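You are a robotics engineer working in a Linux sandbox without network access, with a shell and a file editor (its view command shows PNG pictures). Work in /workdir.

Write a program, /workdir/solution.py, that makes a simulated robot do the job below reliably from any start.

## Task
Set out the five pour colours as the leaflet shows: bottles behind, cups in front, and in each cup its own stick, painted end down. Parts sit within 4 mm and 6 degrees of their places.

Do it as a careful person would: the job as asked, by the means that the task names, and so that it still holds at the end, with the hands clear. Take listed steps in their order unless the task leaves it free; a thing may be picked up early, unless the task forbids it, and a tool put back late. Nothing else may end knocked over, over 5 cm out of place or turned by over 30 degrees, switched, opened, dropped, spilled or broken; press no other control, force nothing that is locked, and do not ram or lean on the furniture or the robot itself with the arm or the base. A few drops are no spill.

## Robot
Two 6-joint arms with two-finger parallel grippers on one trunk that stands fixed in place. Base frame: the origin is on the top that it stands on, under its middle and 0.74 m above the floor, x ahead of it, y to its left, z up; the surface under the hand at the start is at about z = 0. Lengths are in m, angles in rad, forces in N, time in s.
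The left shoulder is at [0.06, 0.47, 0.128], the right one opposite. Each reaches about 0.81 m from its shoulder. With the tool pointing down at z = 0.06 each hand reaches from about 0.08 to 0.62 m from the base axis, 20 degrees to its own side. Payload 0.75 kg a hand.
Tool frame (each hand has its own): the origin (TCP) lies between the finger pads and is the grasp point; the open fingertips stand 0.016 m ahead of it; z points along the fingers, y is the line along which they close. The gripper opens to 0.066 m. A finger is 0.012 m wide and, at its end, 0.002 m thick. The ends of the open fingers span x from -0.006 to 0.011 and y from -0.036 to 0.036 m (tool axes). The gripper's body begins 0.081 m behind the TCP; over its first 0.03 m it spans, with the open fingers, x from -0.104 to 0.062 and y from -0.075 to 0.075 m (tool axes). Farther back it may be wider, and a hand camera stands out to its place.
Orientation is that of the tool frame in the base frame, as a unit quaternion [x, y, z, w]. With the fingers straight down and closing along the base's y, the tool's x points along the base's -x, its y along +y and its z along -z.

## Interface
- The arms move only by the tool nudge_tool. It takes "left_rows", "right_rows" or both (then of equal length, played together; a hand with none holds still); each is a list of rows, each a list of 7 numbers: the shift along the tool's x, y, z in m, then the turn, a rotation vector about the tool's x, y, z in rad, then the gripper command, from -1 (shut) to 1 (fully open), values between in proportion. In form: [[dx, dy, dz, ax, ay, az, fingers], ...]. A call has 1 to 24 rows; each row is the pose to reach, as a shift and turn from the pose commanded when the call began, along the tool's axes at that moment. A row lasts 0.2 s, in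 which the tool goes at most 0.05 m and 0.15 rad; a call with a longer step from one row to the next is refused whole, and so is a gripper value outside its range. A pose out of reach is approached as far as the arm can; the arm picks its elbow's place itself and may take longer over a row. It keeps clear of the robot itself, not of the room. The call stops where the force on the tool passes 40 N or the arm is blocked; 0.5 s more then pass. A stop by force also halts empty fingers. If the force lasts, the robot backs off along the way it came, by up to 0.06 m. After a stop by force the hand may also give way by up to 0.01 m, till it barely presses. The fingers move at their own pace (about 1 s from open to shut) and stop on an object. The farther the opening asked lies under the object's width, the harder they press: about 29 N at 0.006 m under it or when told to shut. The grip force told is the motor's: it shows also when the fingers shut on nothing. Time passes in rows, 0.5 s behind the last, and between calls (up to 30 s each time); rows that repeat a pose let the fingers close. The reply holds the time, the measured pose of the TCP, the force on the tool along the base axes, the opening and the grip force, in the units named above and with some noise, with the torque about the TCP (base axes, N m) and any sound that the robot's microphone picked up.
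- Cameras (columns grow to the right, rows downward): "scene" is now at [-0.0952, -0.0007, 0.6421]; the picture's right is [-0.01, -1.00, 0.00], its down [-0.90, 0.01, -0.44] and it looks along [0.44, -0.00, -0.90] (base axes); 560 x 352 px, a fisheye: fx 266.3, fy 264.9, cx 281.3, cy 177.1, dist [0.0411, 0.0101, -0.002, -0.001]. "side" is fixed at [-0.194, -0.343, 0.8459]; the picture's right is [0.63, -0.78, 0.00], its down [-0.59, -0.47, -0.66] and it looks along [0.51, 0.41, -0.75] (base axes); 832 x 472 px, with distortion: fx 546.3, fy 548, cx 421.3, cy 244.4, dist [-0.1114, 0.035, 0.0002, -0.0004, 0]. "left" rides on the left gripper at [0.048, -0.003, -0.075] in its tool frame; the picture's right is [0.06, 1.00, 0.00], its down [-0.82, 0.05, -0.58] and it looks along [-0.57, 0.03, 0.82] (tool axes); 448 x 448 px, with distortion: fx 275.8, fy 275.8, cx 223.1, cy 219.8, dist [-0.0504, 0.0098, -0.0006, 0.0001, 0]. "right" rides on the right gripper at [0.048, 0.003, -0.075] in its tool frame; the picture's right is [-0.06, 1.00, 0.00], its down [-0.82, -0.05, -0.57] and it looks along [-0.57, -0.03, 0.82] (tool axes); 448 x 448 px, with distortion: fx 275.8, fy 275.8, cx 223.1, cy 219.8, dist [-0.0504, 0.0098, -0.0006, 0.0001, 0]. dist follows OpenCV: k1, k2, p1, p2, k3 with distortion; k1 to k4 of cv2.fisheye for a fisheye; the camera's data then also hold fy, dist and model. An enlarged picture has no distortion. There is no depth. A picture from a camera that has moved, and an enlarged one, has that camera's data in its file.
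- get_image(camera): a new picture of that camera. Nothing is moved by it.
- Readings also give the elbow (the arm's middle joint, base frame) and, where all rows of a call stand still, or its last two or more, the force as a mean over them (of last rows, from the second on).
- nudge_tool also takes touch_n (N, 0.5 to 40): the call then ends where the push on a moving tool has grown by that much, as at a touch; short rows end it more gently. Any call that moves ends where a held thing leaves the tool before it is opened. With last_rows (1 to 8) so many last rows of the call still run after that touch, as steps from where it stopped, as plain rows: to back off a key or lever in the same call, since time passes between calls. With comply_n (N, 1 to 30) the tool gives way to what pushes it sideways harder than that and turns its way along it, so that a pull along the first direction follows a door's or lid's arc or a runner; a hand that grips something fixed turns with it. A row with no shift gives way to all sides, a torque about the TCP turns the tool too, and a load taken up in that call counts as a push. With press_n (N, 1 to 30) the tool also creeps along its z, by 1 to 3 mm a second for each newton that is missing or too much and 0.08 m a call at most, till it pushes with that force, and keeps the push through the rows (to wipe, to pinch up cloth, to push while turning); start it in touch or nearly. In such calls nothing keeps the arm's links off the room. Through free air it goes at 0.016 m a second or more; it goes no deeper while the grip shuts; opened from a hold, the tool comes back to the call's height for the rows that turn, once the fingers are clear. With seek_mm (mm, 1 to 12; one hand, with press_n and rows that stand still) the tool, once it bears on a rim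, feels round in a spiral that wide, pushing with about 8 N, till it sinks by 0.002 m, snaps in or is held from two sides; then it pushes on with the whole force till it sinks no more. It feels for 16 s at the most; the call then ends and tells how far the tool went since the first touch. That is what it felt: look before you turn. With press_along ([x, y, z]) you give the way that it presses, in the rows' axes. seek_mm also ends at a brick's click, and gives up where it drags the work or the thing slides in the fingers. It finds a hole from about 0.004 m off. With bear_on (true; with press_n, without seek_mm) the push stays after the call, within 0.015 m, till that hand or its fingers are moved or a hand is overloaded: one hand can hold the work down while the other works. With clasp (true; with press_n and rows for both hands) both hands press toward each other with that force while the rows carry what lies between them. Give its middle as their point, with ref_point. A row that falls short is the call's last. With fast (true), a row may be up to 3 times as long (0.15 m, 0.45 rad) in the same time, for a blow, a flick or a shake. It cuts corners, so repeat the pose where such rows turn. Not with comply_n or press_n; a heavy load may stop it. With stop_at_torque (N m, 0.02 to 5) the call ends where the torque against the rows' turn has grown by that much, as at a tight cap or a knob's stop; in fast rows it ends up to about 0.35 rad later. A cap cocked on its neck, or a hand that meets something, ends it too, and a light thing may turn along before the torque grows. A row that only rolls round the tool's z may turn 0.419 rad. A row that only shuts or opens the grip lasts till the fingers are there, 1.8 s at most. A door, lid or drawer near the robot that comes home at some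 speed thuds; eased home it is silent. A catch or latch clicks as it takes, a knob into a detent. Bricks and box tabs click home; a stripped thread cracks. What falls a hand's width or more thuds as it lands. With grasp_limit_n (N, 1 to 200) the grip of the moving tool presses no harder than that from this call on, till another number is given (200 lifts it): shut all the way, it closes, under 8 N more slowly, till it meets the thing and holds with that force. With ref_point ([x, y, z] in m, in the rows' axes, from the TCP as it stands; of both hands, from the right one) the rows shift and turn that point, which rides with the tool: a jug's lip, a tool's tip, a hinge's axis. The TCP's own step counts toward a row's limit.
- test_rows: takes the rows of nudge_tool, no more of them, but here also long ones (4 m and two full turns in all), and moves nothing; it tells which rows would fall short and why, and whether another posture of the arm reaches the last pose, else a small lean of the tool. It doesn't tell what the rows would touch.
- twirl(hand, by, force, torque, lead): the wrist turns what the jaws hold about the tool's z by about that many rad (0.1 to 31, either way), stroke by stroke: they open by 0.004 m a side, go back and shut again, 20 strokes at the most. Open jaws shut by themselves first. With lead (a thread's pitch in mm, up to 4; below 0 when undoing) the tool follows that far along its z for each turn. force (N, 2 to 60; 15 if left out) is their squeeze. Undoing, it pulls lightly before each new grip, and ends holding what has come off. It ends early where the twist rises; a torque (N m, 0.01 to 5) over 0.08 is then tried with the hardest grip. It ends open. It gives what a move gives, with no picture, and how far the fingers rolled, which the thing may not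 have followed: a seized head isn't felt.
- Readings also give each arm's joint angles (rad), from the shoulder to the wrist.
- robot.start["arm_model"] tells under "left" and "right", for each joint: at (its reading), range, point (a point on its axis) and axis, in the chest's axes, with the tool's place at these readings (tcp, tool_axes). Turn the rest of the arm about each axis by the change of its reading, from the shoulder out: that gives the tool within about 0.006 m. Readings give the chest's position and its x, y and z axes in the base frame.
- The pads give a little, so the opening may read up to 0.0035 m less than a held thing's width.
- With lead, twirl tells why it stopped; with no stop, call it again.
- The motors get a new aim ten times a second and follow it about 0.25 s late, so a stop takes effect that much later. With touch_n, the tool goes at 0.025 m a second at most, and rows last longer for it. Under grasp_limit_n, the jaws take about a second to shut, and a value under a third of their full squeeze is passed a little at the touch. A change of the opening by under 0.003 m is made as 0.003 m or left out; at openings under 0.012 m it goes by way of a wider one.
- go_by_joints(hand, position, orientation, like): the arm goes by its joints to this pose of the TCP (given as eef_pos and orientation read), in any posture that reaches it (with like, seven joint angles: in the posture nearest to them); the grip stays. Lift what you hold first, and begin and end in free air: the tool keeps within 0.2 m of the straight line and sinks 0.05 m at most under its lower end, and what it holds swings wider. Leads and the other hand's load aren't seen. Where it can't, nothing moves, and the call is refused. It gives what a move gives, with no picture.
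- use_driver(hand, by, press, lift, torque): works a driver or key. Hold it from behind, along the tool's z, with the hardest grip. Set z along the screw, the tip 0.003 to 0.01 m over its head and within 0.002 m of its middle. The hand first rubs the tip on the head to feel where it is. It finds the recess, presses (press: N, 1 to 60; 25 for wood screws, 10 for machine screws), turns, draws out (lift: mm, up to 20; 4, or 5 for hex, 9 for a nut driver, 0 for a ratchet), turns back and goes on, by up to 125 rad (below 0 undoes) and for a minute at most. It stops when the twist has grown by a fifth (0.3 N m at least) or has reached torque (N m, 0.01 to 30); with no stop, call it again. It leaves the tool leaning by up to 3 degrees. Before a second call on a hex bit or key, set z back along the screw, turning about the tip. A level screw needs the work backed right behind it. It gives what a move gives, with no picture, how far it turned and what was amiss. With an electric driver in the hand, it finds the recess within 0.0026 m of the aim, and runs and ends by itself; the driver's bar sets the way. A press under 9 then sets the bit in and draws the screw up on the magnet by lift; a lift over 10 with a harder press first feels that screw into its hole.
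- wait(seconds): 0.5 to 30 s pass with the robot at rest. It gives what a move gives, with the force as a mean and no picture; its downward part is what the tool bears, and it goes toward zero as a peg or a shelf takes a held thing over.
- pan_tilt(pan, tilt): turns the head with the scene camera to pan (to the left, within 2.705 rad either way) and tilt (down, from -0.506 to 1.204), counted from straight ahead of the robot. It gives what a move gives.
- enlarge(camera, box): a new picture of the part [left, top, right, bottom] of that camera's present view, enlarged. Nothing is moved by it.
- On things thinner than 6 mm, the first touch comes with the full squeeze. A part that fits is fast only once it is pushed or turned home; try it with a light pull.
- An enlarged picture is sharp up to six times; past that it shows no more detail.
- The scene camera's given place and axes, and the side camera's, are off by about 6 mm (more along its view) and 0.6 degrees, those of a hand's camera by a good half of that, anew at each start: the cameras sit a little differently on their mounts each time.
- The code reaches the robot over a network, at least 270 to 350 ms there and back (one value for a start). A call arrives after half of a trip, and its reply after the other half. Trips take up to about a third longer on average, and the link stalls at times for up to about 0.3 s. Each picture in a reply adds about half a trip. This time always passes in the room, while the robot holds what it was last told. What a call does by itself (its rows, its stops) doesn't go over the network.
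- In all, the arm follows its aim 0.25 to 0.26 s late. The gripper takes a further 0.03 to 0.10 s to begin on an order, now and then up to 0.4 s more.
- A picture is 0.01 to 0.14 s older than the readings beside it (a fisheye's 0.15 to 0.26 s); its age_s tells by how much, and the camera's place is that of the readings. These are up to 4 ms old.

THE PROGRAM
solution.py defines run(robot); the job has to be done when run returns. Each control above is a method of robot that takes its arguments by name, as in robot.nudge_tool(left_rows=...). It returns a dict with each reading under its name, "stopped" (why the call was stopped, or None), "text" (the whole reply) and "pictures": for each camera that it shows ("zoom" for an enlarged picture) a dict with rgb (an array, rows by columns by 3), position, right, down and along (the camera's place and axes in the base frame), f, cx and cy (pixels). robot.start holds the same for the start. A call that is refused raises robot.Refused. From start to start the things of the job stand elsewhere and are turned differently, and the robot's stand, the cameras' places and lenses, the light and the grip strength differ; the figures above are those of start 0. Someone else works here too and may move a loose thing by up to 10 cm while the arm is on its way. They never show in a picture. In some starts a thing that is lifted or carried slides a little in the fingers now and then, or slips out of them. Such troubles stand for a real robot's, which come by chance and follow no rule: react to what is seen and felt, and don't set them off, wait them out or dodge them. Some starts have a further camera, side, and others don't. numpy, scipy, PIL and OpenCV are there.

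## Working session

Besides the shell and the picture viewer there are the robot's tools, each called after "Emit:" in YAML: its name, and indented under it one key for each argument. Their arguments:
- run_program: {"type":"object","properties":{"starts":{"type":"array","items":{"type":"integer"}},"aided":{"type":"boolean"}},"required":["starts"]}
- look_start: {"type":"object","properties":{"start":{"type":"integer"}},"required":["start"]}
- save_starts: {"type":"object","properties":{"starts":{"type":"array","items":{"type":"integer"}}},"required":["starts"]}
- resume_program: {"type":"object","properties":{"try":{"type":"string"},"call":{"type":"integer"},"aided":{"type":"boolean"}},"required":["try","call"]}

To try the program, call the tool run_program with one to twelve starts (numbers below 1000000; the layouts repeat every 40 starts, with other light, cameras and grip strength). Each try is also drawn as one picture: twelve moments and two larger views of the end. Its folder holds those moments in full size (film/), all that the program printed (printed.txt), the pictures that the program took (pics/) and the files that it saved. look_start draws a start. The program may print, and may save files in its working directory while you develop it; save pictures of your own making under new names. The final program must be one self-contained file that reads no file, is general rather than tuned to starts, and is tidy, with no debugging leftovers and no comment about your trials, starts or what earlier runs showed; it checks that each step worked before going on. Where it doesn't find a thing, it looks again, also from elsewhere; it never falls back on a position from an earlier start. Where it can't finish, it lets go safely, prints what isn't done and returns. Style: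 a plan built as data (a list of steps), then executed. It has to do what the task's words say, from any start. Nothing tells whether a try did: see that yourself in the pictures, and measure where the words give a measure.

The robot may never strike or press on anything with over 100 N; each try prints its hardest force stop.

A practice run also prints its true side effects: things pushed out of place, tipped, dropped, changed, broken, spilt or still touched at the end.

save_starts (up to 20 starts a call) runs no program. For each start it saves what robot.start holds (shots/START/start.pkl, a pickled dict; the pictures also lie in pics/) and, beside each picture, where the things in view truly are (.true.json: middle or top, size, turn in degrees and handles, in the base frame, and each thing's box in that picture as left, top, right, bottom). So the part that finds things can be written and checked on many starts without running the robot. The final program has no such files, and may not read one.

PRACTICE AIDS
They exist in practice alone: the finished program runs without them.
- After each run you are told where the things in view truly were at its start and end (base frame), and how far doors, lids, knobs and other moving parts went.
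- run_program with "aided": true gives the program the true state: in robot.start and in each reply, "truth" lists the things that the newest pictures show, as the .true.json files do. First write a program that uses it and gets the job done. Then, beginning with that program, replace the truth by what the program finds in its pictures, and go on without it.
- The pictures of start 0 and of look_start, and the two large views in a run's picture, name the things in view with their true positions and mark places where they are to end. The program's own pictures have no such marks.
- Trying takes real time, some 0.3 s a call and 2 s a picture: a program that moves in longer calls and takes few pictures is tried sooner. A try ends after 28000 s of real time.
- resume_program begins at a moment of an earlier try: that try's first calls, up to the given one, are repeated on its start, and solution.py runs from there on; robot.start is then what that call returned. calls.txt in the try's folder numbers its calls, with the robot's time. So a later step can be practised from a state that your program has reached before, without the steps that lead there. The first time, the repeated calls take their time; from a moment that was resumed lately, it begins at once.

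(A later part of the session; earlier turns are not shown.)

```bash
cd /workdir/dev; cat src/10_base.py; cat src/60_finding.py
```

```text
"""Sets out the five pour colours on the tray as the leaflet shows: bottles, then cups, then sticks.

The head camera finds the tray, the leaflet and the things. The tray's rings then serve as a
calibration target for both arms, and every grasp and set-down is aimed by the hand's own camera.
What one arm cannot bring to its place is passed to the other: bottles and cups by way of the
table, sticks from hand to hand.
"""
import heapq
import itertools
from collections import namedtuple

import cv2
import numpy as np
from scipy.optimize import least_squares, linear_sum_assignment
from scipy.spatial.distance import cdist
from scipy.spatial.transform import Rotation

# A paint's tints as hue (degrees), its tolerance and least saturation; the two channels whose contrast shows it.
Paint = namedtuple("Paint", "tints channels")
PAINTS = {
    "copper": Paint([(13, 9, 0.26)], (0, 1)),
    "teal": Paint([(190, 22, 0.22)], (1, 0)),
    "violet": Paint([(261, 22, 0.22)], (2, 1)),
    "berry": Paint([(338, 14, 0.30)], (0, 1)),
    "gold": Paint([(38, 6, 0.57), (28, 7, 0.86)], (1, 2)),
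}
WOOD_HUE = 36

# The tray: x to the back, y to the left, origin on the table under its middle.
PITCH, BOARD_TOP, BOARD_HALF = 0.08, 0.012, (0.067, 0.205)
Ring = namedtuple("Ring", "x inner outer top")
RINGS = {"bottle": Ring(0.036, 0.0185, 0.0218, 0.040), "cup": Ring(-0.036, 0.0251, 0.0285, 0.034)}

# The things: origin at the foot, z along the axis; a stick's x is the normal of its face.
BOTTLE_R, BOTTLE_H, BOTTLE_HEEL, SHOULDER = 0.016, 0.104, 0.002, 0.0793
LABEL_FROM, LABEL_TO, CAP_R, CAP_FROM = 0.0105, 0.0507, 0.013, 0.0842
CUP_FOOT_R, CUP_TOP_R, CUP_RIM_R, CUP_BEAD, CUP_H, CUP_PAINT = 0.020, 0.028, 0.0298, 0.0011, 0.0693, 0.052
STICK_L, STICK_W, STICK_T, STICK_PAINT = 0.114, 0.014, 0.002, 0.062
PAINT_LEVELS = {"bottle": (0.008, 0.065), "cup": (0.028,), "stick": (0.03, 0.045)}
STICK_FOOT_Z, STICK_REST, STICK_LEAN = 0.0044, np.array([0, 0.0214, CUP_H]), np.radians(25)
RACK_TOP, RACK_FLOOR, RACK_HALF = 0.030, 0.006, (0.022, 0.105)

# The gripper, in tool axes: the middle of a pad, and the corners that the hand's camera sees of an open finger.
FULL_OPEN, PAD_X = 0.066, 0.003
FINGER_CORNERS = [(0.0083, 0.033, 0.017), (-0.0018, 0.033, 0.017), (0.0109, 0.045, -0.001), (-0.0137, 0.036, -0.019)]
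FINGER_SLICES = [0.017, 0.007, -0.005, -0.019, -0.037, -0.058, -0.08]
GRIPPER_BOXES = [((-0.023, -0.077, -0.105), (0.023, 0.077, -0.077)), ((-0.042, -0.026, -0.14), (0.029, 0.026, -0.083)),
                 ((-0.113, -0.026, -0.14), (-0.04, 0.026, -0.087)), ((0.022, -0.015, -0.093), (0.064, 0.015, -0.067))]

# The leaflet: origin in the middle of its foot edge. Its pictures show the five places from left to right,
# between the given spots (to the left, up the card).
CARD_HALF, CARD_LENGTH, CARD_LEAN = 0.21, 0.302, np.radians(29.5)
CARD_PLAN = ((-0.0742, 0.047), (-0.1962, 0.0885))
CARD_ROWS = [((-0.0885, 0.059), (-0.1835, 0.059)), ((-0.0885, 0.213), (-0.176, 0.2005)),
             ((0.0395, 0.221), (-0.0475, 0.208)), ((0.044, 0.076), (-0.042, 0.063))]

X, Y, Z = np.eye(3)


class Trouble(Exception):
    """A step did not work out; the message says what was seen or felt."""


# ---------------------------------------------------------------- geometry

def turn(vector):
    return cv2.Rodrigues(np.asarray(vector, float))[0]


def turn_of(R):
    return Rotation.from_matrix(R).as_rotvec()


def about(axis, angles):
    """Rotations about one axis by any number of angles."""
    K, angles = np.cross(np.eye(3), axis), np.asarray(angles, float)[..., None, None]
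    return np.eye(3) + np.sin(angles) * K + (1 - np.cos(angles)) * (K @ K)


def pose(position=(0, 0, 0), R=np.eye(3)):
    T = np.zeros(np.broadcast_shapes(np.shape(position)[:-1], R.shape[:-2]) + (4, 4))
    T[..., :3, :3], T[..., :3, 3], T[..., 3, 3] = R, position, 1
    return T


def inv(T):
    return np.linalg.inv(T)


def apply(T, points):
    """One pose applied to any array of points, or many poses to a list of points."""
    moved = np.asarray(points, float) @ np.swapaxes(T[..., :3, :3], -1, -2)
    return moved + (T[:3, 3] if T.ndim == 2 else T[..., None, :3, 3])


def shifted(T, shift):
    return pose(T[..., :3, 3] + shift, T[..., :3, :3])


def twist(six):
    return pose(six[:3], turn(six[3:]))


def offset(A, B):
    """The shift and the turn, in base axes, that lead from pose A to pose B."""
    return np.concatenate([B[..., :3, 3] - A[..., :3, 3], turn_of((B @ inv(A))[..., :3, :3])], -1)


def between(A, B, share):
    d = offset(A, B) * share
    return pose(A[:3, 3] + d[:3], turn(d[3:]) @ A[:3, :3])


def norm(v):
    return np.linalg.norm(v, axis=-1)


def unit(v):
    return v / (norm(v)[..., None] + 1e-12)


def swing(a, b):
    """The least rotation that takes direction a to direction b."""
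    axis = np.cross(a, b)
    return turn(unit(axis) * np.arctan2(norm(axis), np.dot(a, b)))


def lean_of(T):
    return np.arccos(np.clip(T[..., 2, 2], -1, 1))


def grid(*axes):
    return np.stack(np.meshgrid(*axes, indexing="ij"), -1).reshape(-1, len(axes))


def steps(half, step):
    n = int(np.ceil(half / step - 1e-9))
    return np.arange(-n, n + 1) * step


def circle(z, radius, n=24):
    a = np.arange(n) * 2 * np.pi / n
    return np.stack([radius * np.cos(a), radius * np.sin(a), np.full(n, z)], 1)


# A box or an upright cylinder in the axes T; a cylinder with a wall is a tube.
Solid = namedtuple("Solid", "T half radius wall", defaults=[0.0])


def box(T, centre, half):
    return Solid(T @ pose(centre), np.array(half), 0.0)


def cylinder(T, low, high, radius):
    return Solid(T @ pose([0, 0, (low + high) / 2]), np.array([0, 0, (high - low) / 2]), radius)


def distance(points, solids):
    """Signed distance of points to the nearest solid, for distances up to 0.1 m."""
    flat = points.reshape(-1, 3).astype(np.float32)
    nearest = np.full(len(flat), 0.1, np.float32)
    low, high = flat.min(0), flat.max(0)
    for T, half, radius, wall in solids:
        if norm(np.clip(T[:3, 3], low, high) - T[:3, 3]) > norm(half) + radius + 0.1:
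            continue
        T, half = T.astype(np.float32), half.astype(np.float32)
        x, y, z = np.abs(T[:3, :3].T @ (flat - T[:3, 3]).T) - half[:, None]
        across = np.hypot(np.maximum(x, 0), np.maximum(y, 0)) + np.minimum(np.maximum(x, y), 0) - radius
        across = np.maximum(across, -across - wall) if wall else across
        outside = np.hypot(np.maximum(across, 0), np.maximum(z, 0))
        nearest = np.minimum(nearest, outside + np.minimum(np.maximum(across, z), 0))
    return nearest.reshape(points.shape[:-1])
# ---------------------------------------------------------------- finding things

HEAD_POSES = [(0.2, 0.92), (0.6, 0.95), (-0.3, 0.95)]
WORK_DEPTH, WORK_HALF = 0.665, 0.75
TABLE, TRUNK = box(np.eye(4), [0.3, 0, -0.5], [2, 2, 0.5]), cylinder(np.eye(4), 0, 0.8, 0.05)
BEYOND = box(np.eye(4), [WORK_DEPTH + 0.5, 0, 0], [0.5, 2, 2])
Match = namedtuple("Match", "score thing T view uv")
SURE, LIKELY = 0.55, 0.33


class Head:
    def __init__(self, robot):
        self.robot, self.mount, self.wide = robot, np.eye(4), None

    def view(self, picture):
        return View(picture, camera_pose(picture) @ self.mount, self.wide and self.wide.white)

    def face(self, pan, tilt):
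        self.robot.pan_tilt(pan=pan, tilt=tilt)
        self.look()

    def look(self):
        self.wide = self.view(self.robot.get_image(camera="scene")["pictures"]["scene"])
        return self.wide

    def zoom(self, point, radius):
        point = np.asarray(point, float)
        half = int(np.clip(radius * self.wide.f[0] / norm(point - self.wide.eye), 46, self.wide.size.min() / 2 - 2))
        centre = np.clip(self.wide.px(point), half, self.wide.size - 1 - half).astype(int)
        corners = np.r_[centre - half, centre + half].tolist()
        return self.view(self.robot.enlarge(camera="scene", box=corners)["pictures"]["zoom"])


def flat_poses(xs, ys, yaws):
    x, y, yaw = grid(xs, ys, yaws).T
    return pose(np.c_[x, y, np.zeros_like(x)], about(Z, yaw))


def find_tray(view, around, reach):
    """The tray's pose as that picture has it, within reach of a point; or None."""
    guesses = flat_poses(around[0] + steps(reach[0], 0.005), around[1] + steps(reach[1], 0.005), steps(0.2, 0.025))
    T = best_on_rings(view, guesses, ring_middles())
    fit = fit_outline(view, tray_outline, T, T, [0.01] * 5 + [0.1], reaches=(5, 4, 3, 2, 1.5))
    return fit.T if fit.share > 0.6 else None


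def find_card(view):
    """The leaflet's pose, or None."""
    edges = card_outline(None)
    points, across = (np.concatenate([edge[i][::2] for edge in edges]) for i in (0, 2))
    light = cv2.GaussianBlur(view.map("light"), (0, 0), 1.5)
    guesses = flat_poses(np.arange(0.44, 0.72, 0.007), np.arange(-0.2, 0.42, 0.007), steps(0.5, 0.035))
    scores = []
    for part in np.array_split(guesses, 60):
        inside, outside = (view.px(apply(part, points + side * 0.008 * across)) for side in (-1, 1))
        scores.append((np.clip(sample(light, inside) - sample(light, outside), -0.1, 0.2) * view.holds(outside)).sum(1))
    T = guesses[np.concatenate(scores).argmax()]
    fit = fit_outline(view, card_outline, T, T, [0.02, 0.02, 0.003, 0.005, 0.01, 0.1], reaches=(8, 5, 3, 2))
    return fit.T if fit.share > 0.5 else None


def read_card(view, card):
    """The colours from left to right, or None if the leaflet's pictures do not agree on them."""
    places = np.array([np.linspace(left, right, 5) for left, right in CARD_ROWS])
    uv = view.px(apply(card, on_card(places[:, :, None] + grid(steps(0.004, 0.001), steps(0.004, 0.001)))))
    votes = np.stack([sample(view.paint(colour), uv).mean((0, 2)) for colour in PAINTS], 1)
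    columns, colours = linear_sum_assignment(-votes)
    agreed = (votes.argmax(1) == colours) & (votes[columns, colours] > 0.1)
    return [list(PAINTS)[i] for i in colours] if agreed.sum() >= 4 else None


def paint_blobs(view, paint, least):
    """The middles of the largest patches of paint; least is an area in square metres."""
    mask = cv2.morphologyEx((paint > 0.5).astype(np.uint8), cv2.MORPH_OPEN, np.ones((2, 2)))
    _, _, stats, middles = cv2.connectedComponentsWithStats(mask)
    largest = 1 + np.argsort(-stats[1:, cv2.CC_STAT_AREA])[:8]
    return [middles[i] for i in largest
            if stats[i, cv2.CC_STAT_AREA] > least * view.scale(view.on_level(middles[i], 0.03)) ** 2]


def gaps(thing, T, solids):
    """How far each part of the thing, at each of these poses, is from touching one of the solids."""
    spheres = thing.spheres()
    return distance(apply(T, spheres[:, :3]), solids) - spheres[:, 3]


def climb(score, T):
    """Slides a pose over the table, and turns it unless it is upright, for as long as the score grows."""
    best, turning = score(T), lean_of(T) > 0.2
    for size in (0.006, 0.003, 0.0015):
        for _ in range(6):
            middle = pose(apply(T, Z * 0.04))
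            tries = [shifted(T, way * size) for way in (X, -X, Y, -Y)]
            tries += [middle @ pose(R=turn(Z * way * 35 * size)) @ inv(middle) @ T for way in (-1, 1) if turning]
            scores = [score(guess) for guess in tries]
            if max(scores) <= best:
                break
            best, T = max(scores), tries[int(np.argmax(scores))]
    return T


def fallen_poses(view, uv, thing):
    """Groups of like poses in which the thing lies or leans with its paint at that pixel."""
    for lying, slopes in itertools.product(thing.lying(), ([0], [-0.6, -0.3], [0.3, 0.55], [0.8, 1.1])):
        heading, slope, level = grid(np.arange(24) * np.pi / 12, slopes, PAINT_LEVELS[thing.kind]).T
        R = about(Z, heading) @ about(Y, -slope) @ lying[:3, :3]
        yield from np.split(pose(view.on_level(uv, 0.03) - R[:, :, 2] * level[:, None], R), 6)


def slides(tool, T, reach, step):
    """The poses to which a thing may have slid and swung from T between the fingers."""
    x, z, pitch = grid(steps(0.75 * reach, step), steps(reach, step), steps(20 * reach, 20 * step)).T
    return tool @ pose(np.c_[x, 0 * x, z], about(Y, pitch)) @ inv(tool) @ T


def vessel_in_hand(view, thing, tool, hold, hands):
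    """The best fit of a held bottle or cup in the hand's picture: as it was, slid a little, or slid far."""
    def near(T, reach, step, span):
        return snap(view, thing.outline, slides(tool, T, reach, step), hands + thing.own_blockers(T), span)

    def refit(T, reaches=(3, 2, 1.5)):
        spread = [0.004, 0.0006, 0.004, 0.006, 0.08, 0.006]
        return fit_outline(view, thing.outline, T, tool, spread, hands + thing.own_blockers(T), reaches)

    drop, pitch = grid(np.arange(0, 0.055, 0.004), steps(0.8, 0.1)).T
    far, mask = tool @ pose(R=about(Y, pitch)) @ hold @ pose(-np.outer(drop, Z)), 1 - view.map("robot")
    rough = refit(max(far, key=lambda T: likeness(view, thing, T, mask)[0]), (12, 8, 5))
    fit = refit(near(tool @ hold, 0.002, 0.0005, 1))
    for rival in refit(near(near(tool @ hold, 0.012, 0.0012, 2), 0.002, 0.0005, 1)), refit(rough.T, (5, 3, 2, 1.5)):
        fit = rival if rival.share > fit.share + 0.05 and rival.matched > fit.matched else fit
    return fit


def stick_in_hand(view, stick, tool, hold, hands):
    """The best fit of a held stick in the head's picture, which may be some millimetres off the arm's reckoning."""
    def refit(T):
        shifts = grid(steps(0.0035, 0.0005), steps(0.0035, 0.0005), [0]) @ view.T[:3, :3].T
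        T = snap(view, stick.outline, shifted(T, shifts), hands, 1)
        return fit_outline(view, stick.outline, T, tool, [0.002, 0.002, 0.002, 0.015, 0.04, 0.015], hands)

    def slid(T):
        return refit(snap(view, stick.outline, slides(tool, T, 0.016, 0.0013), hands, 2))

    def match(T):
        return likeness(view, stick, T, mask)[0] * bareness(view, stick, T, mask)

    drop, pitch = grid([-0.008, 0, 0.008], steps(0.9, 0.06)).T
    far, mask = tool @ pose(R=about(Y, pitch)) @ hold @ pose(-np.outer(drop, Z)), uncovered(view, hands, tool[:3, 3])
    fit = refit(tool @ hold)
    for rival in slid(tool @ hold), slid(max(far, key=match)):
        fit = rival if rival.merit > fit.merit + 4 else fit
    return fit


class Scene:
    """What has been seen of the table, in axes in which it is level; a thing's T is None while held or lost."""

    def __init__(self, head):
        self.head = head
        self.things = {(kind, colour): Thing(kind, colour) for kind in PAINT_LEVELS for colour in PAINTS}
        self.tray = self.rack = self.card = self.order = None

    def loose_solids(self, *without):
        return [solid for thing in self.things.values() if thing.T is not None and thing not in without
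                for solid in thing.solids()]

    def solids(self, *without, hollow=False):
        solids = [TABLE, TRUNK, BEYOND] + self.loose_solids(*without)
        solids += [] if self.tray is None else tray_solids(self.tray, hollow)
        solids += [] if self.card is None else card_solids(self.card)
        return solids + ([] if self.rack is None else [box(self.rack, Z * RACK_TOP / 2, [*RACK_HALF, RACK_TOP / 2])])

    def floor(self, spot):
        on_tray = (abs(apply(inv(self.tray), spot)[:2]) < BOARD_HALF).all()
        return spot * [1, 1, 0] + Z * BOARD_TOP * on_tray

    def lost(self):
        return [thing for thing in self.things.values() if thing.T is None]

    def survey(self):
        for pan, tilt in HEAD_POSES:
            self.head.face(pan, tilt)
            if self.tray is None:
                self.level()
            if self.tray is not None:
                if self.order is None:
                    self.read_leaflet()
                self.search(self.sweep(), (0.5, 0.4, LIKELY), fallen=False)
            if self.order and not self.lost():
                break
        if self.order is None:
            raise Trouble("the tray or the leaflet was not found")

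    def place_rack(self):
        """The rack is taken to be under the sticks that stand in it."""
        feet = np.array([thing.T[:3, 3] for thing in self.things.values()
                         if thing.kind == "stick" and thing.T is not None and lean_of(thing.T) < 0.2])
        if len(feet):
            row = feet[norm((feet - feet[cdist(feet, feet).sum(1).argmin()]) / [0.02, 0.14, 1]) < 1]
            self.rack = pose((row.min(0) + row.max(0)) / 2 * [1, 1, 0], self.tray[:3, :3])

    def level(self):
        """Finds the tray, and corrects the head camera's mount so that the tray lies flat on the table."""
        rough = find_tray(self.head.zoom([0.3, 0.1, 0], 0.42), (0.3, 0.1), (0.1, 0.16))
        if rough is not None:
            view = self.head.zoom(rough[:3, 3], 0.24)
            seen = find_tray(view, rough[:3, 3], (0.015, 0.015))
            if seen is not None:
                self.tray = pose(seen[:3, 3] * [1, 1, 0], swing(seen[:3, 2], Z) @ seen[:3, :3])
                self.head.mount = self.head.mount @ inv(view.T) @ self.tray @ inv(seen) @ view.T
                self.head.look()

    def read_leaflet(self):
        card = find_card(self.head.zoom([0.62, 0.1, 0.12], 0.5))
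        if card is not None:
            view = self.head.zoom(apply(card, on_card([0, CARD_LENGTH / 2])), 0.24)
            self.card = fit_outline(view, card_outline, card, card, [0.005] * 5 + [0.02], reaches=(5, 3, 2)).T
            self.order = read_card(view, self.card)

    def unexplained(self, view, colour):
        """Marks the pixels in which no known thing of that colour is."""
        known = [solid for thing in self.things.values() if thing.colour == colour and thing.T is not None
                 for solid in thing.solids()]
        return cv2.erode(silhouettes(view, known), np.ones((3, 3)))

    def matches(self, view, colour, fallen):
        """The lost things and poses that may explain the patches of that paint which no known thing accounts for."""
        unexplained = self.unexplained(view, colour)
        paint = view.paint(colour) * unexplained
        for uv, thing in itertools.product(paint_blobs(view, paint, 8e-5), self.lost()):
            spot = view.on_level(uv, 0.04)
            on_table = 0 < spot[0] < WORK_DEPTH and abs(spot[1]) < WORK_HALF
            if thing.colour != colour or not on_table or self.printed(view, uv):
                continue
            mask = uncovered(view, self.loose_solids(), spot) * unexplained

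            def score(T):
                overlap, in_sight = likeness(view, thing, T, mask, paint)
                return overlap * min(in_sight + 0.3, 1) * (0.4 + 0.6 * bareness(view, thing, T, mask))

            for guesses in [self.standing_poses(view, uv, thing), *(fallen_poses(view, uv, thing) if fallen else [])]:
                guess = max(guesses, key=score)
                for T in self.resting_poses(view, thing, climb(score, guess)) if score(guess) > 0.15 else []:
                    fit = self.refit(view, thing, T)
                    value = np.sqrt(score(fit.T) * fit.matched / (fit.visible + 30)) * self.credibility(thing, fit.T)
                    yield Match(value, thing, fit.T, view, uv)

    def printed(self, view, uv):
        """Whether that pixel shows one of the leaflet's pictures."""
        if self.card is None or view.on_level(uv, 0.07)[0] <= self.card[0, 3]:
            return False
        corners = on_card([(0.2, 0.035), (-0.2, 0.035), (-0.2, CARD_LENGTH), (0.2, CARD_LENGTH)])
        outline = view.px(apply(self.card, corners)).astype(np.float32)
        return cv2.pointPolygonTest(outline, tuple(map(float, uv)), False) > 0

    def standing_poses(self, view, uv, thing):
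        levels = [z + self.floor(view.on_level(uv, z))[2] for z in PAINT_LEVELS[thing.kind]]
        feet = [self.floor(view.on_level(uv, z)) for z in levels]
        return [pose(foot + Z * RACK_FLOOR * (thing.kind == "stick"), self.tray[:3, :3]) for foot in feet]

    def resting_poses(self, view, thing, T):
        """Where along the line of sight the thing comes to rest: on the table, the board, the fittings or the cups."""
        if lean_of(T) < 0.2:
            return [T]
        way = shifted(T, np.outer(np.arange(-0.1, 0.09, 0.001), unit(apply(T, 0.05 * Z) - view.eye)))
        bottles = [other for other in self.things.values() if other.kind == "bottle"]
        supports = [[TABLE], [TABLE, tray_solids(self.tray)[-1]], self.solids(*self.things.values(), hollow=True),
                    self.solids(*bottles, hollow=True)]
        return way[sorted({(gaps(thing, way, solids).min(1) < 0).argmax() for solids in supports})]

    def credibility(self, thing, T):
        """A thing reaches into nothing, and most likely rests on the ground; else it has to be propped up."""
        gap, along = gaps(thing, T, self.solids(thing, hollow=True)), thing.spheres()[:, 2]
        if thing.kind == "stick" and self.rack is not None and gap[along > 0.012].min() > 0.004:
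            return 0.0
        if self.at_rest(thing, T):
            return float(lean_of(T) < 0.2 or gap.min() > -0.005)
        ends = [gap] if lean_of(T) < 0.6 else [gap[along < along.mean()], gap[along > along.mean()]]
        return 0.88 * all(-0.005 < end.min() < 0.006 for end in ends)

    def at_rest(self, thing, T):
        """Whether the thing stands, or lies level, right on the table or the board."""
        height = gaps(thing, T, [TABLE]).min() - self.floor(apply(T, 0.05 * Z))[2]
        level = abs(lean_of(T) - lean_of(thing.lying()[0])) < 0.06
        return level and abs(height) < 0.005 or lean_of(T) < 0.15 and height < 0.011

    def search(self, views, bars, fallen=True):
        """Accepts the surest matches first, as they explain and hide others; gives those below the last bar."""
        for bar in bars:
            weak = []
            for colour in [colour for colour in PAINTS if any(thing.colour == colour for thing in self.lost())]:
                weak += self.accept([match for view in views for match in self.matches(view, colour, fallen)], bar)
        return weak

    def accept(self, matches, bar):
        """Lost things take the poses of their best matches above the bar; gives the open matches, best first."""
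        def is_open(match):
            return match.thing.T is None and sample(self.unexplained(match.view, match.thing.colour), match.uv) > 0.5

        matches = sorted(matches, key=lambda match: -match.score)
        for match in matches:
            if match.score > bar and is_open(match):
                match.thing.T = match.T
        return [match for match in matches if is_open(match)]

    def sweep(self):
        return [self.head.zoom([0.33, y, 0.03], 0.29) for y in (0.45, 0.1, -0.25)]

    def refit(self, view, thing, T):
        """Fits the thing's outline, moving it only as far as the way it rests allows."""
        frame = pose(T[:3, 3])
        if not self.at_rest(thing, T):
            frame, spread = T @ pose(0.05 * Z), [0.005] * 3 + [0.2, 0.2, 0.1 if thing.kind == "stick" else 0.001]
        elif lean_of(T) > 0.8:
            spread = [0.005, 0.005, 0.0003, 0.005, 0.005, 0.15]
        elif thing.kind == "stick":
            spread = [0.004, 0.004, 0.001, 0.06, 0.02, 0.02]
        else:
            spread = [0.005, 0.005, 0.0015] + [0.008] * 3
        solids = self.solids(thing)[3:] + thing.own_blockers(T)
        return fit_outline(view, thing.outline, T, frame, spread, solids, (5, 3, 2, 1.5))

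    def measure(self, view, thing, T, reach):
        """The thing's pose, if the picture shows it within reach of T."""
        solids, middle = self.solids(thing)[3:], pose(Z * 0.07)
        if self.at_rest(thing, T):
            searches = [(grid(steps(reach, 0.001), steps(reach, 0.001), [0], [0], [0], [0]), 0.6)]
        else:
            searches = [(grid(*[steps(size, size / 5)] * 3, *[steps(10 * size, 5 * size)] * 2, [0]), 150 * size)
                        for size in (reach, reach / 2, reach / 4)]
        for moves, span in searches:
            swings = middle @ pose(R=Rotation.from_rotvec(moves[:, 3:]).as_matrix()) @ inv(middle)
            T = snap(view, thing.outline, shifted(T @ swings, moves[:, :3]), solids + thing.own_blockers(T), span)
        fit = self.refit(view, thing, T)
        mask = uncovered(view, self.loose_solids(thing), fit.T[:3, 3])
        agrees = likeness(view, thing, fit.T, mask)[0] > 0.15 and bareness(view, thing, fit.T, mask) > 0.3
        return fit.T if fit.share > 0.35 and agrees else None

    def in_cup(self, stick):
        cup = self.things["cup", stick.colour].T
        return stick.kind == "stick" and cup is not None and norm((stick.T - cup)[:2, 3]) < CUP_FOOT_R

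    def under_rim(self, T):
        """The tray's axes, set where a cup seen at T stands if judged by its rim, which shows best."""
        return pose(apply(T, Z * CUP_H) - Z * CUP_H, self.tray[:3, :3])

    def measure_in_cup(self, stick, cup=None):
        """The stick's pose, if the head sees it lean on the rim of that cup or its own; the left is tried first."""
        cup = cup or self.things["cup", stick.colour]
        view = self.head.zoom(apply(cup.T, Z * 0.07), 0.2)
        rim = fit_outline(view, cup.outline, cup.T, cup.T, [0.002] * 3 + [0.001] * 3, tray_solids(self.tray))
        foot, solids, fits = self.under_rim(rim.T), cup.solids()[:1], []
        heading, aside, lean = grid(steps(0.21, 0.03), steps(0.06, 0.03), STICK_LEAN + 0.03 + steps(0.08, 0.02)).T
        tipped = pose(STICK_REST, about(Y, aside)) @ pose(-STICK_REST)
        guesses = pose(R=about(Z, heading)) @ tipped @ leaning_stick(lean)
        for sector in np.radians([0, *np.outer(np.arange(20, 181, 20), [1, -1]).ravel()]):
            T = snap(view, stick.outline, foot @ pose(R=about(Z, sector)) @ guesses, solids, 1)
            fit = fit_outline(view, stick.outline, T, T, [0.002] * 3 + [0.02, 0.02, 0.1], solids)
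            painted = cup.colour == stick.colour or likeness(view, stick, fit.T, silhouettes(view, solids))[0] > 0.2
            if fit.share > 0.6 and painted and bareness(view, stick, fit.T) > 0.7:
                fits.append(fit)
                if not sector:
                    break
        return shifted(max(fits, key=lambda fit: fit.share).T, (cup.T - rim.T)[:3, 3]) if fits else None

    def askew(self, stick, height=CUP_H):
        """How far behind the middle of its cup the stick is, at the rim or at another height."""
        T = inv(self.under_rim(self.things["cup", stick.colour].T)) @ stick.T
        return T[0, 3] + T[0, 2] * (height - T[2, 3]) / T[2, 2]

    def search_cups(self):
        for stick, colour in itertools.product(self.lost(), PAINTS):
            cup = self.things["cup", colour]
            if stick.kind == "stick" and stick.T is None and cup.T is not None and lean_of(cup.T) < 0.2:
                stick.T = self.measure_in_cup(stick, cup)

    def absent(self, view, thing, hands):
        """Whether the picture shows the thing's place clearly, but not the thing."""
        mask = uncovered(view, self.loose_solids(thing) + hands, apply(thing.T, Z * 0.04))
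        overlap, in_sight = likeness(view, thing, thing.T, mask)
        return in_sight > 0.6 and overlap < 0.2

    def review(self, hands):
        """Looks whether everything is still where it was; gives the things that are not, found anew or lost."""
        wide, moved = self.head.look(), []
        for thing in self.things.values():
            if thing.T is not None and not self.in_cup(thing) and self.absent(wide, thing, hands):
                view = self.head.zoom(apply(thing.T, Z * 0.04), 0.19)
                if self.absent(view, thing, hands):
                    thing.T = None
                    self.search([view], [SURE])
                    moved.append(thing)
        return moved
```

```bash
cd /workdir/dev; cat src/50_arm.py; cat build.py
```

```text
# ---------------------------------------------------------------- an arm

# Spread of the faults that set the true tool off its reading: base pose, joint zeros, tool pose.
FAULT_SPREAD = np.array([12, 12, 8, 10, 10, 15, 12, 12, 12, 60, 60, 60, 1.5, 1.5, 3, 5, 5, 5]) * 1e-3
Sighting = namedtuple("Sighting", "q camera covariance")


def slack(side, q):
    """Command less reading at which each joint comes to rest in that posture, going down and going up."""
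    elbow, wrist, T = chain(side, q)
    lever = norm((elbow / 4 + wrist / 2 + T[:3, 3] / 4 - SHOULDERS[side])[:2])
    return np.array([[-2.3, 1.5 - 85 * lever, -16, -3, -3, -2.8], [2.4, 3.1 - 20 * lever, -3, 2, 1.5, 2.8]]) * 1e-3


class Arm:
    """Moves in true poses: it learns its faults from sightings of the tray and leads its joints by their slack."""

    def __init__(self, robot, side):
        self.robot, self.side = robot, side
        self.faults, self.sightings, self.mishaps = np.zeros(18), [], []
        self.opening, self.load, self.hold, self.how = FULL_OPEN, None, None, None
        self.note(robot.start)
        self.command, self.anchored, self.white = self.reading, False, None
        self.mount = inv(self.reading) @ camera_pose(robot.start["pictures"][side])

    def note(self, reply):
        R = Rotation.from_quat(reply[f"{self.side}_orientation"]).as_matrix()
        self.reading = pose(reply[f"{self.side}_eef_pos"], R)
        self.q = posture(self.side, self.reading)
        self.width, force = reply[f"{self.side}_grip_width"], reply[f"{self.side}_grip_force"]
        self.empty = self.width < (0.0004 if force > 2 else 0.004)

    def pose_at(self, q, faults=None):
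        base, zeros, tool = np.split(self.faults if faults is None else faults, 3)
        return twist(base) @ chain(self.side, q + zeros)[2] @ twist(tool)

    def joints_for(self, T):
        base, zeros, tool = np.split(self.faults, 3)
        return posture(self.side, inv(twist(base)) @ T @ inv(twist(tool))) - zeros

    @property
    def T(self):
        return self.pose_at(self.q)

    def solids(self, q=None):
        """The arm without its load, as it stands or in the posture q."""
        q = self.q if q is None else q
        (elbow, wrist, _), T = chain(self.side, q), self.pose_at(q)
        links = [rod(SHOULDERS[self.side], elbow, 0.05), rod(elbow, wrist, 0.035), cylinder(T, -0.23, -0.135, 0.037)]
        return links + gripper_solids(T, self.width)

    def spheres(self):
        """The hand and what it holds, in tool axes."""
        parts = [hand_spheres(max(self.width, self.opening))]
        if self.load:
            held = self.load.spheres()
            parts.append(np.c_[apply(self.hold, held[:, :3]), held[:, 3]])
        return np.concatenate(parts)

    def clearance(self, q, spheres, solids):
        """The gap that hand and forearm keep in each of these postures."""
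        elbow, wrist, reading = chain(self.side, q)
        forearm = np.linspace(elbow, wrist, 7, axis=-2)
        hand = distance(apply(self.pose_at(q), spheres[:, :3]), solids + plinth(self.side)) - spheres[:, 3]
        return np.min([hand.min(-1), distance(forearm, solids).min(-1) - 0.04, guard_gap(self.side, reading)], 0)

    # ---- moving

    def anchor(self):
        """Rows count from the commanded pose, which is known again after a move by joints."""
        T = chain(self.side, self.q + slack(self.side, self.q).mean(0))[2]
        try:
            self.note(self.robot.go_by_joints(hand=self.side, position=T[:3, 3].tolist(),
                                              orientation=Rotation.from_matrix(T[:3, :3]).as_quat().tolist()))
            self.command, self.anchored = T, True
        except self.robot.Refused:
            pass

    def send(self, commands, **options):
        poses = [self.command]
        for T in commands:
            start, step = poses[-1], offset(poses[-1], T)
            parts = int(max(norm(step[:3]) / 0.048, norm(step[3:]) / 0.125)) + 1
            poses += [between(start, T, (i + 1) / parts) for i in range(parts)]
        for batch in np.array_split(np.array(poses[1:]), (len(poses) + 14) // 16):
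            local = inv(self.command) @ batch
            fingers = np.full(len(batch), np.clip(2 * self.opening / FULL_OPEN - 1, -1, 1))
            rows = np.c_[local[:, :3, 3], turn_of(local[:, :3, :3]), fingers]
            reply = self.robot.nudge_tool(**{f"{self.side}_rows": rows.tolist()}, **options)
            self.note(reply)
            self.command = batch[-1]
            if reply["stopped"] or "out of reach" in reply["text"]:
                self.command, self.anchored = self.reading, False
                raise Trouble(f"the {self.side} arm stopped: {reply['stopped'] or 'the pose is out of its reach'}")
            if self.load and self.empty:
                raise Trouble(f"{self.load} has slipped out of the {self.side} hand")

    def follow(self, path):
        """Goes through these postures, with each joint's command ahead of it by its slack."""
        if not self.anchored:
            self.anchor()
        at, aim, aims = self.q, posture(self.side, self.command), []
        for goal in path:
            down, up = slack(self.side, goal)
            moving, lead = abs(goal - at) > 0.0004, np.where(goal > at, up, down)
            if not aims:
                aims.append(np.where(moving, at + lead, aim))
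            at, aim = np.where(moving, goal, at), np.where(moving, goal + lead, aim)
            aims.append(aim)
        self.send(chain(self.side, np.array(aims + [aim]))[2])
        self.anchored = self.anchored and norm((self.q - path[-1]) * JOINT_LEVERS) < 0.008

    def glide(self, *poses):
        """Goes from one pose to the next in straight lines."""
        way = []
        for start, end in zip([self.T, *poses], poses):
            gap = offset(start, end)
            n = int(max(norm(gap[:3]) / 0.007, norm(gap[3:]) / 0.06)) + 1
            way += [between(start, end, (i + 1) / n) for i in range(n)]
        path = self.joints_for(np.array(way))
        if leeway(path).min() < min(-0.1, leeway(self.q) - 0.01):
            raise Trouble(f"the {self.side} arm is at the end of its reach")
        self.follow(path)

    def miss(self, T, point=np.zeros(3)):
        """How far that point of the tool is from where T would have it."""
        return apply(T, point) - apply(self.T, point)

    def settle(self, T, onward, tolerance, point=np.zeros(3)):
        """Takes up what is left of the miss; along the direction onward, twice the tolerance will do."""
        goal = aim = self.joints_for(T)
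        for _ in range(3):
            miss = self.miss(T, point)
            if norm(np.cross(miss, unit(onward))) < tolerance and norm(miss) < 2 * tolerance:
                return
            aim = aim + (goal - self.q) / 3
            self.follow([aim])

    def set_fingers(self, opening, **options):
        self.opening = opening
        self.send([self.command], **options)

    def bear(self, down, shift=np.zeros(3)):
        """Feels along that direction till the fingertips bear lightly, and keeps that push through the shift."""
        way = np.linspace(0 * shift, shift, 6 + int(norm(shift) / 0.006))
        self.send(shifted(self.command, way), press_n=4, press_along=(down @ self.command[:3, :3]).tolist())
        self.anchored = False

    # ---- seeing

    def look(self):
        view = View(self.robot.get_image(camera=self.side)["pictures"][self.side], self.T @ self.mount, self.white)
        self.white = view.white
        return view

    def find_fingers(self, view):
        """Sets the camera's mount by the open fingertips in its picture."""
        view.T = self.mount
        shifts = grid(steps(0.013, 0.0006), steps(0.013, 0.0006), steps(0.018, 0.002)) @ self.mount[:3, :3].T
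        T = snap(view, finger_outline, pose(shifts), span=1.5)
        fit = fit_outline(view, finger_outline, T, pose(view.eye), [0.005] * 3 + [0.006] * 3, reaches=(8, 5, 3, 2, 1.5))
        if fit.share > 0.85:
            self.mount = inv(fit.T) @ self.mount
        view.T = self.T @ self.mount
        return fit.share > 0.85

    def learn(self, view, tray, solids):
        """Refits the arm's faults with this picture of the tray; tells whether the tray was recognised."""
        doubt = [0.2, 0.06, 0.04, 0.03, 0.016][min(len(self.sightings), 4)]
        hand = pose(self.T[:3, 3])
        swings = Rotation.from_rotvec(grid(*[steps(doubt, min(doubt / 4, 0.016))] * 3)).as_matrix()
        guesses = hand @ pose(R=swings) @ inv(hand) @ tray
        rings = ring_middles()
        rings = rings[unblocked(apply(tray, rings), view.eye, solids)]
        fit = fit_outline(view, tray_outline, best_on_rings(view, guesses, rings), hand,
                          [0.01] * 3 + [0.04] * 3, solids, reaches=(7, 5, 3, 2, 1.5))
        if fit.matched < 70 or fit.share < 0.55:
            return False
        self.sightings.append(Sighting(self.q, tray @ inv(fit.T) @ view.T, inv(fit.information)))
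        q, cameras, covariances = (np.array(column) for column in zip(*self.sightings))
        noise = np.diag(np.square([0.0005] * 3 + [0.002] * 3)) * np.r_[np.ones(len(q) - 1), 0.04][:, None, None]
        weights = inv(np.linalg.cholesky(covariances + noise))

        def misses(scaled):
            gaps = offset(self.pose_at(q, scaled * FAULT_SPREAD), cameras @ inv(self.mount))
            return np.r_[(weights @ gaps[..., None]).ravel(), scaled]

        self.faults = least_squares(misses, self.faults / FAULT_SPREAD, loss="soft_l1", f_scale=2.5).x * FAULT_SPREAD
        view.T = self.T @ self.mount
        return True
import glob,sys,os
D='/workdir/dev/'
def source(upto='99'):
    return '\n\n'.join(open(f).read().rstrip('\n')+'\n' for f in sorted(glob.glob(D+'src/*.py')) if os.path.basename(f)[:2]<=upto)
if __name__=='__main__':
    s=source(); open(D+'sol.py','w').write(s)
    if len(sys.argv)>1 and sys.argv[1]=='final': open('/workdir/solution.py','w').write(s)
    elif len(sys.argv)>1: open('/workdir/solution.py','w').write(s+'\n\n'+''.join(open(D+a+'.py').read()+'\n' for a in sys.argv[1:]))
```

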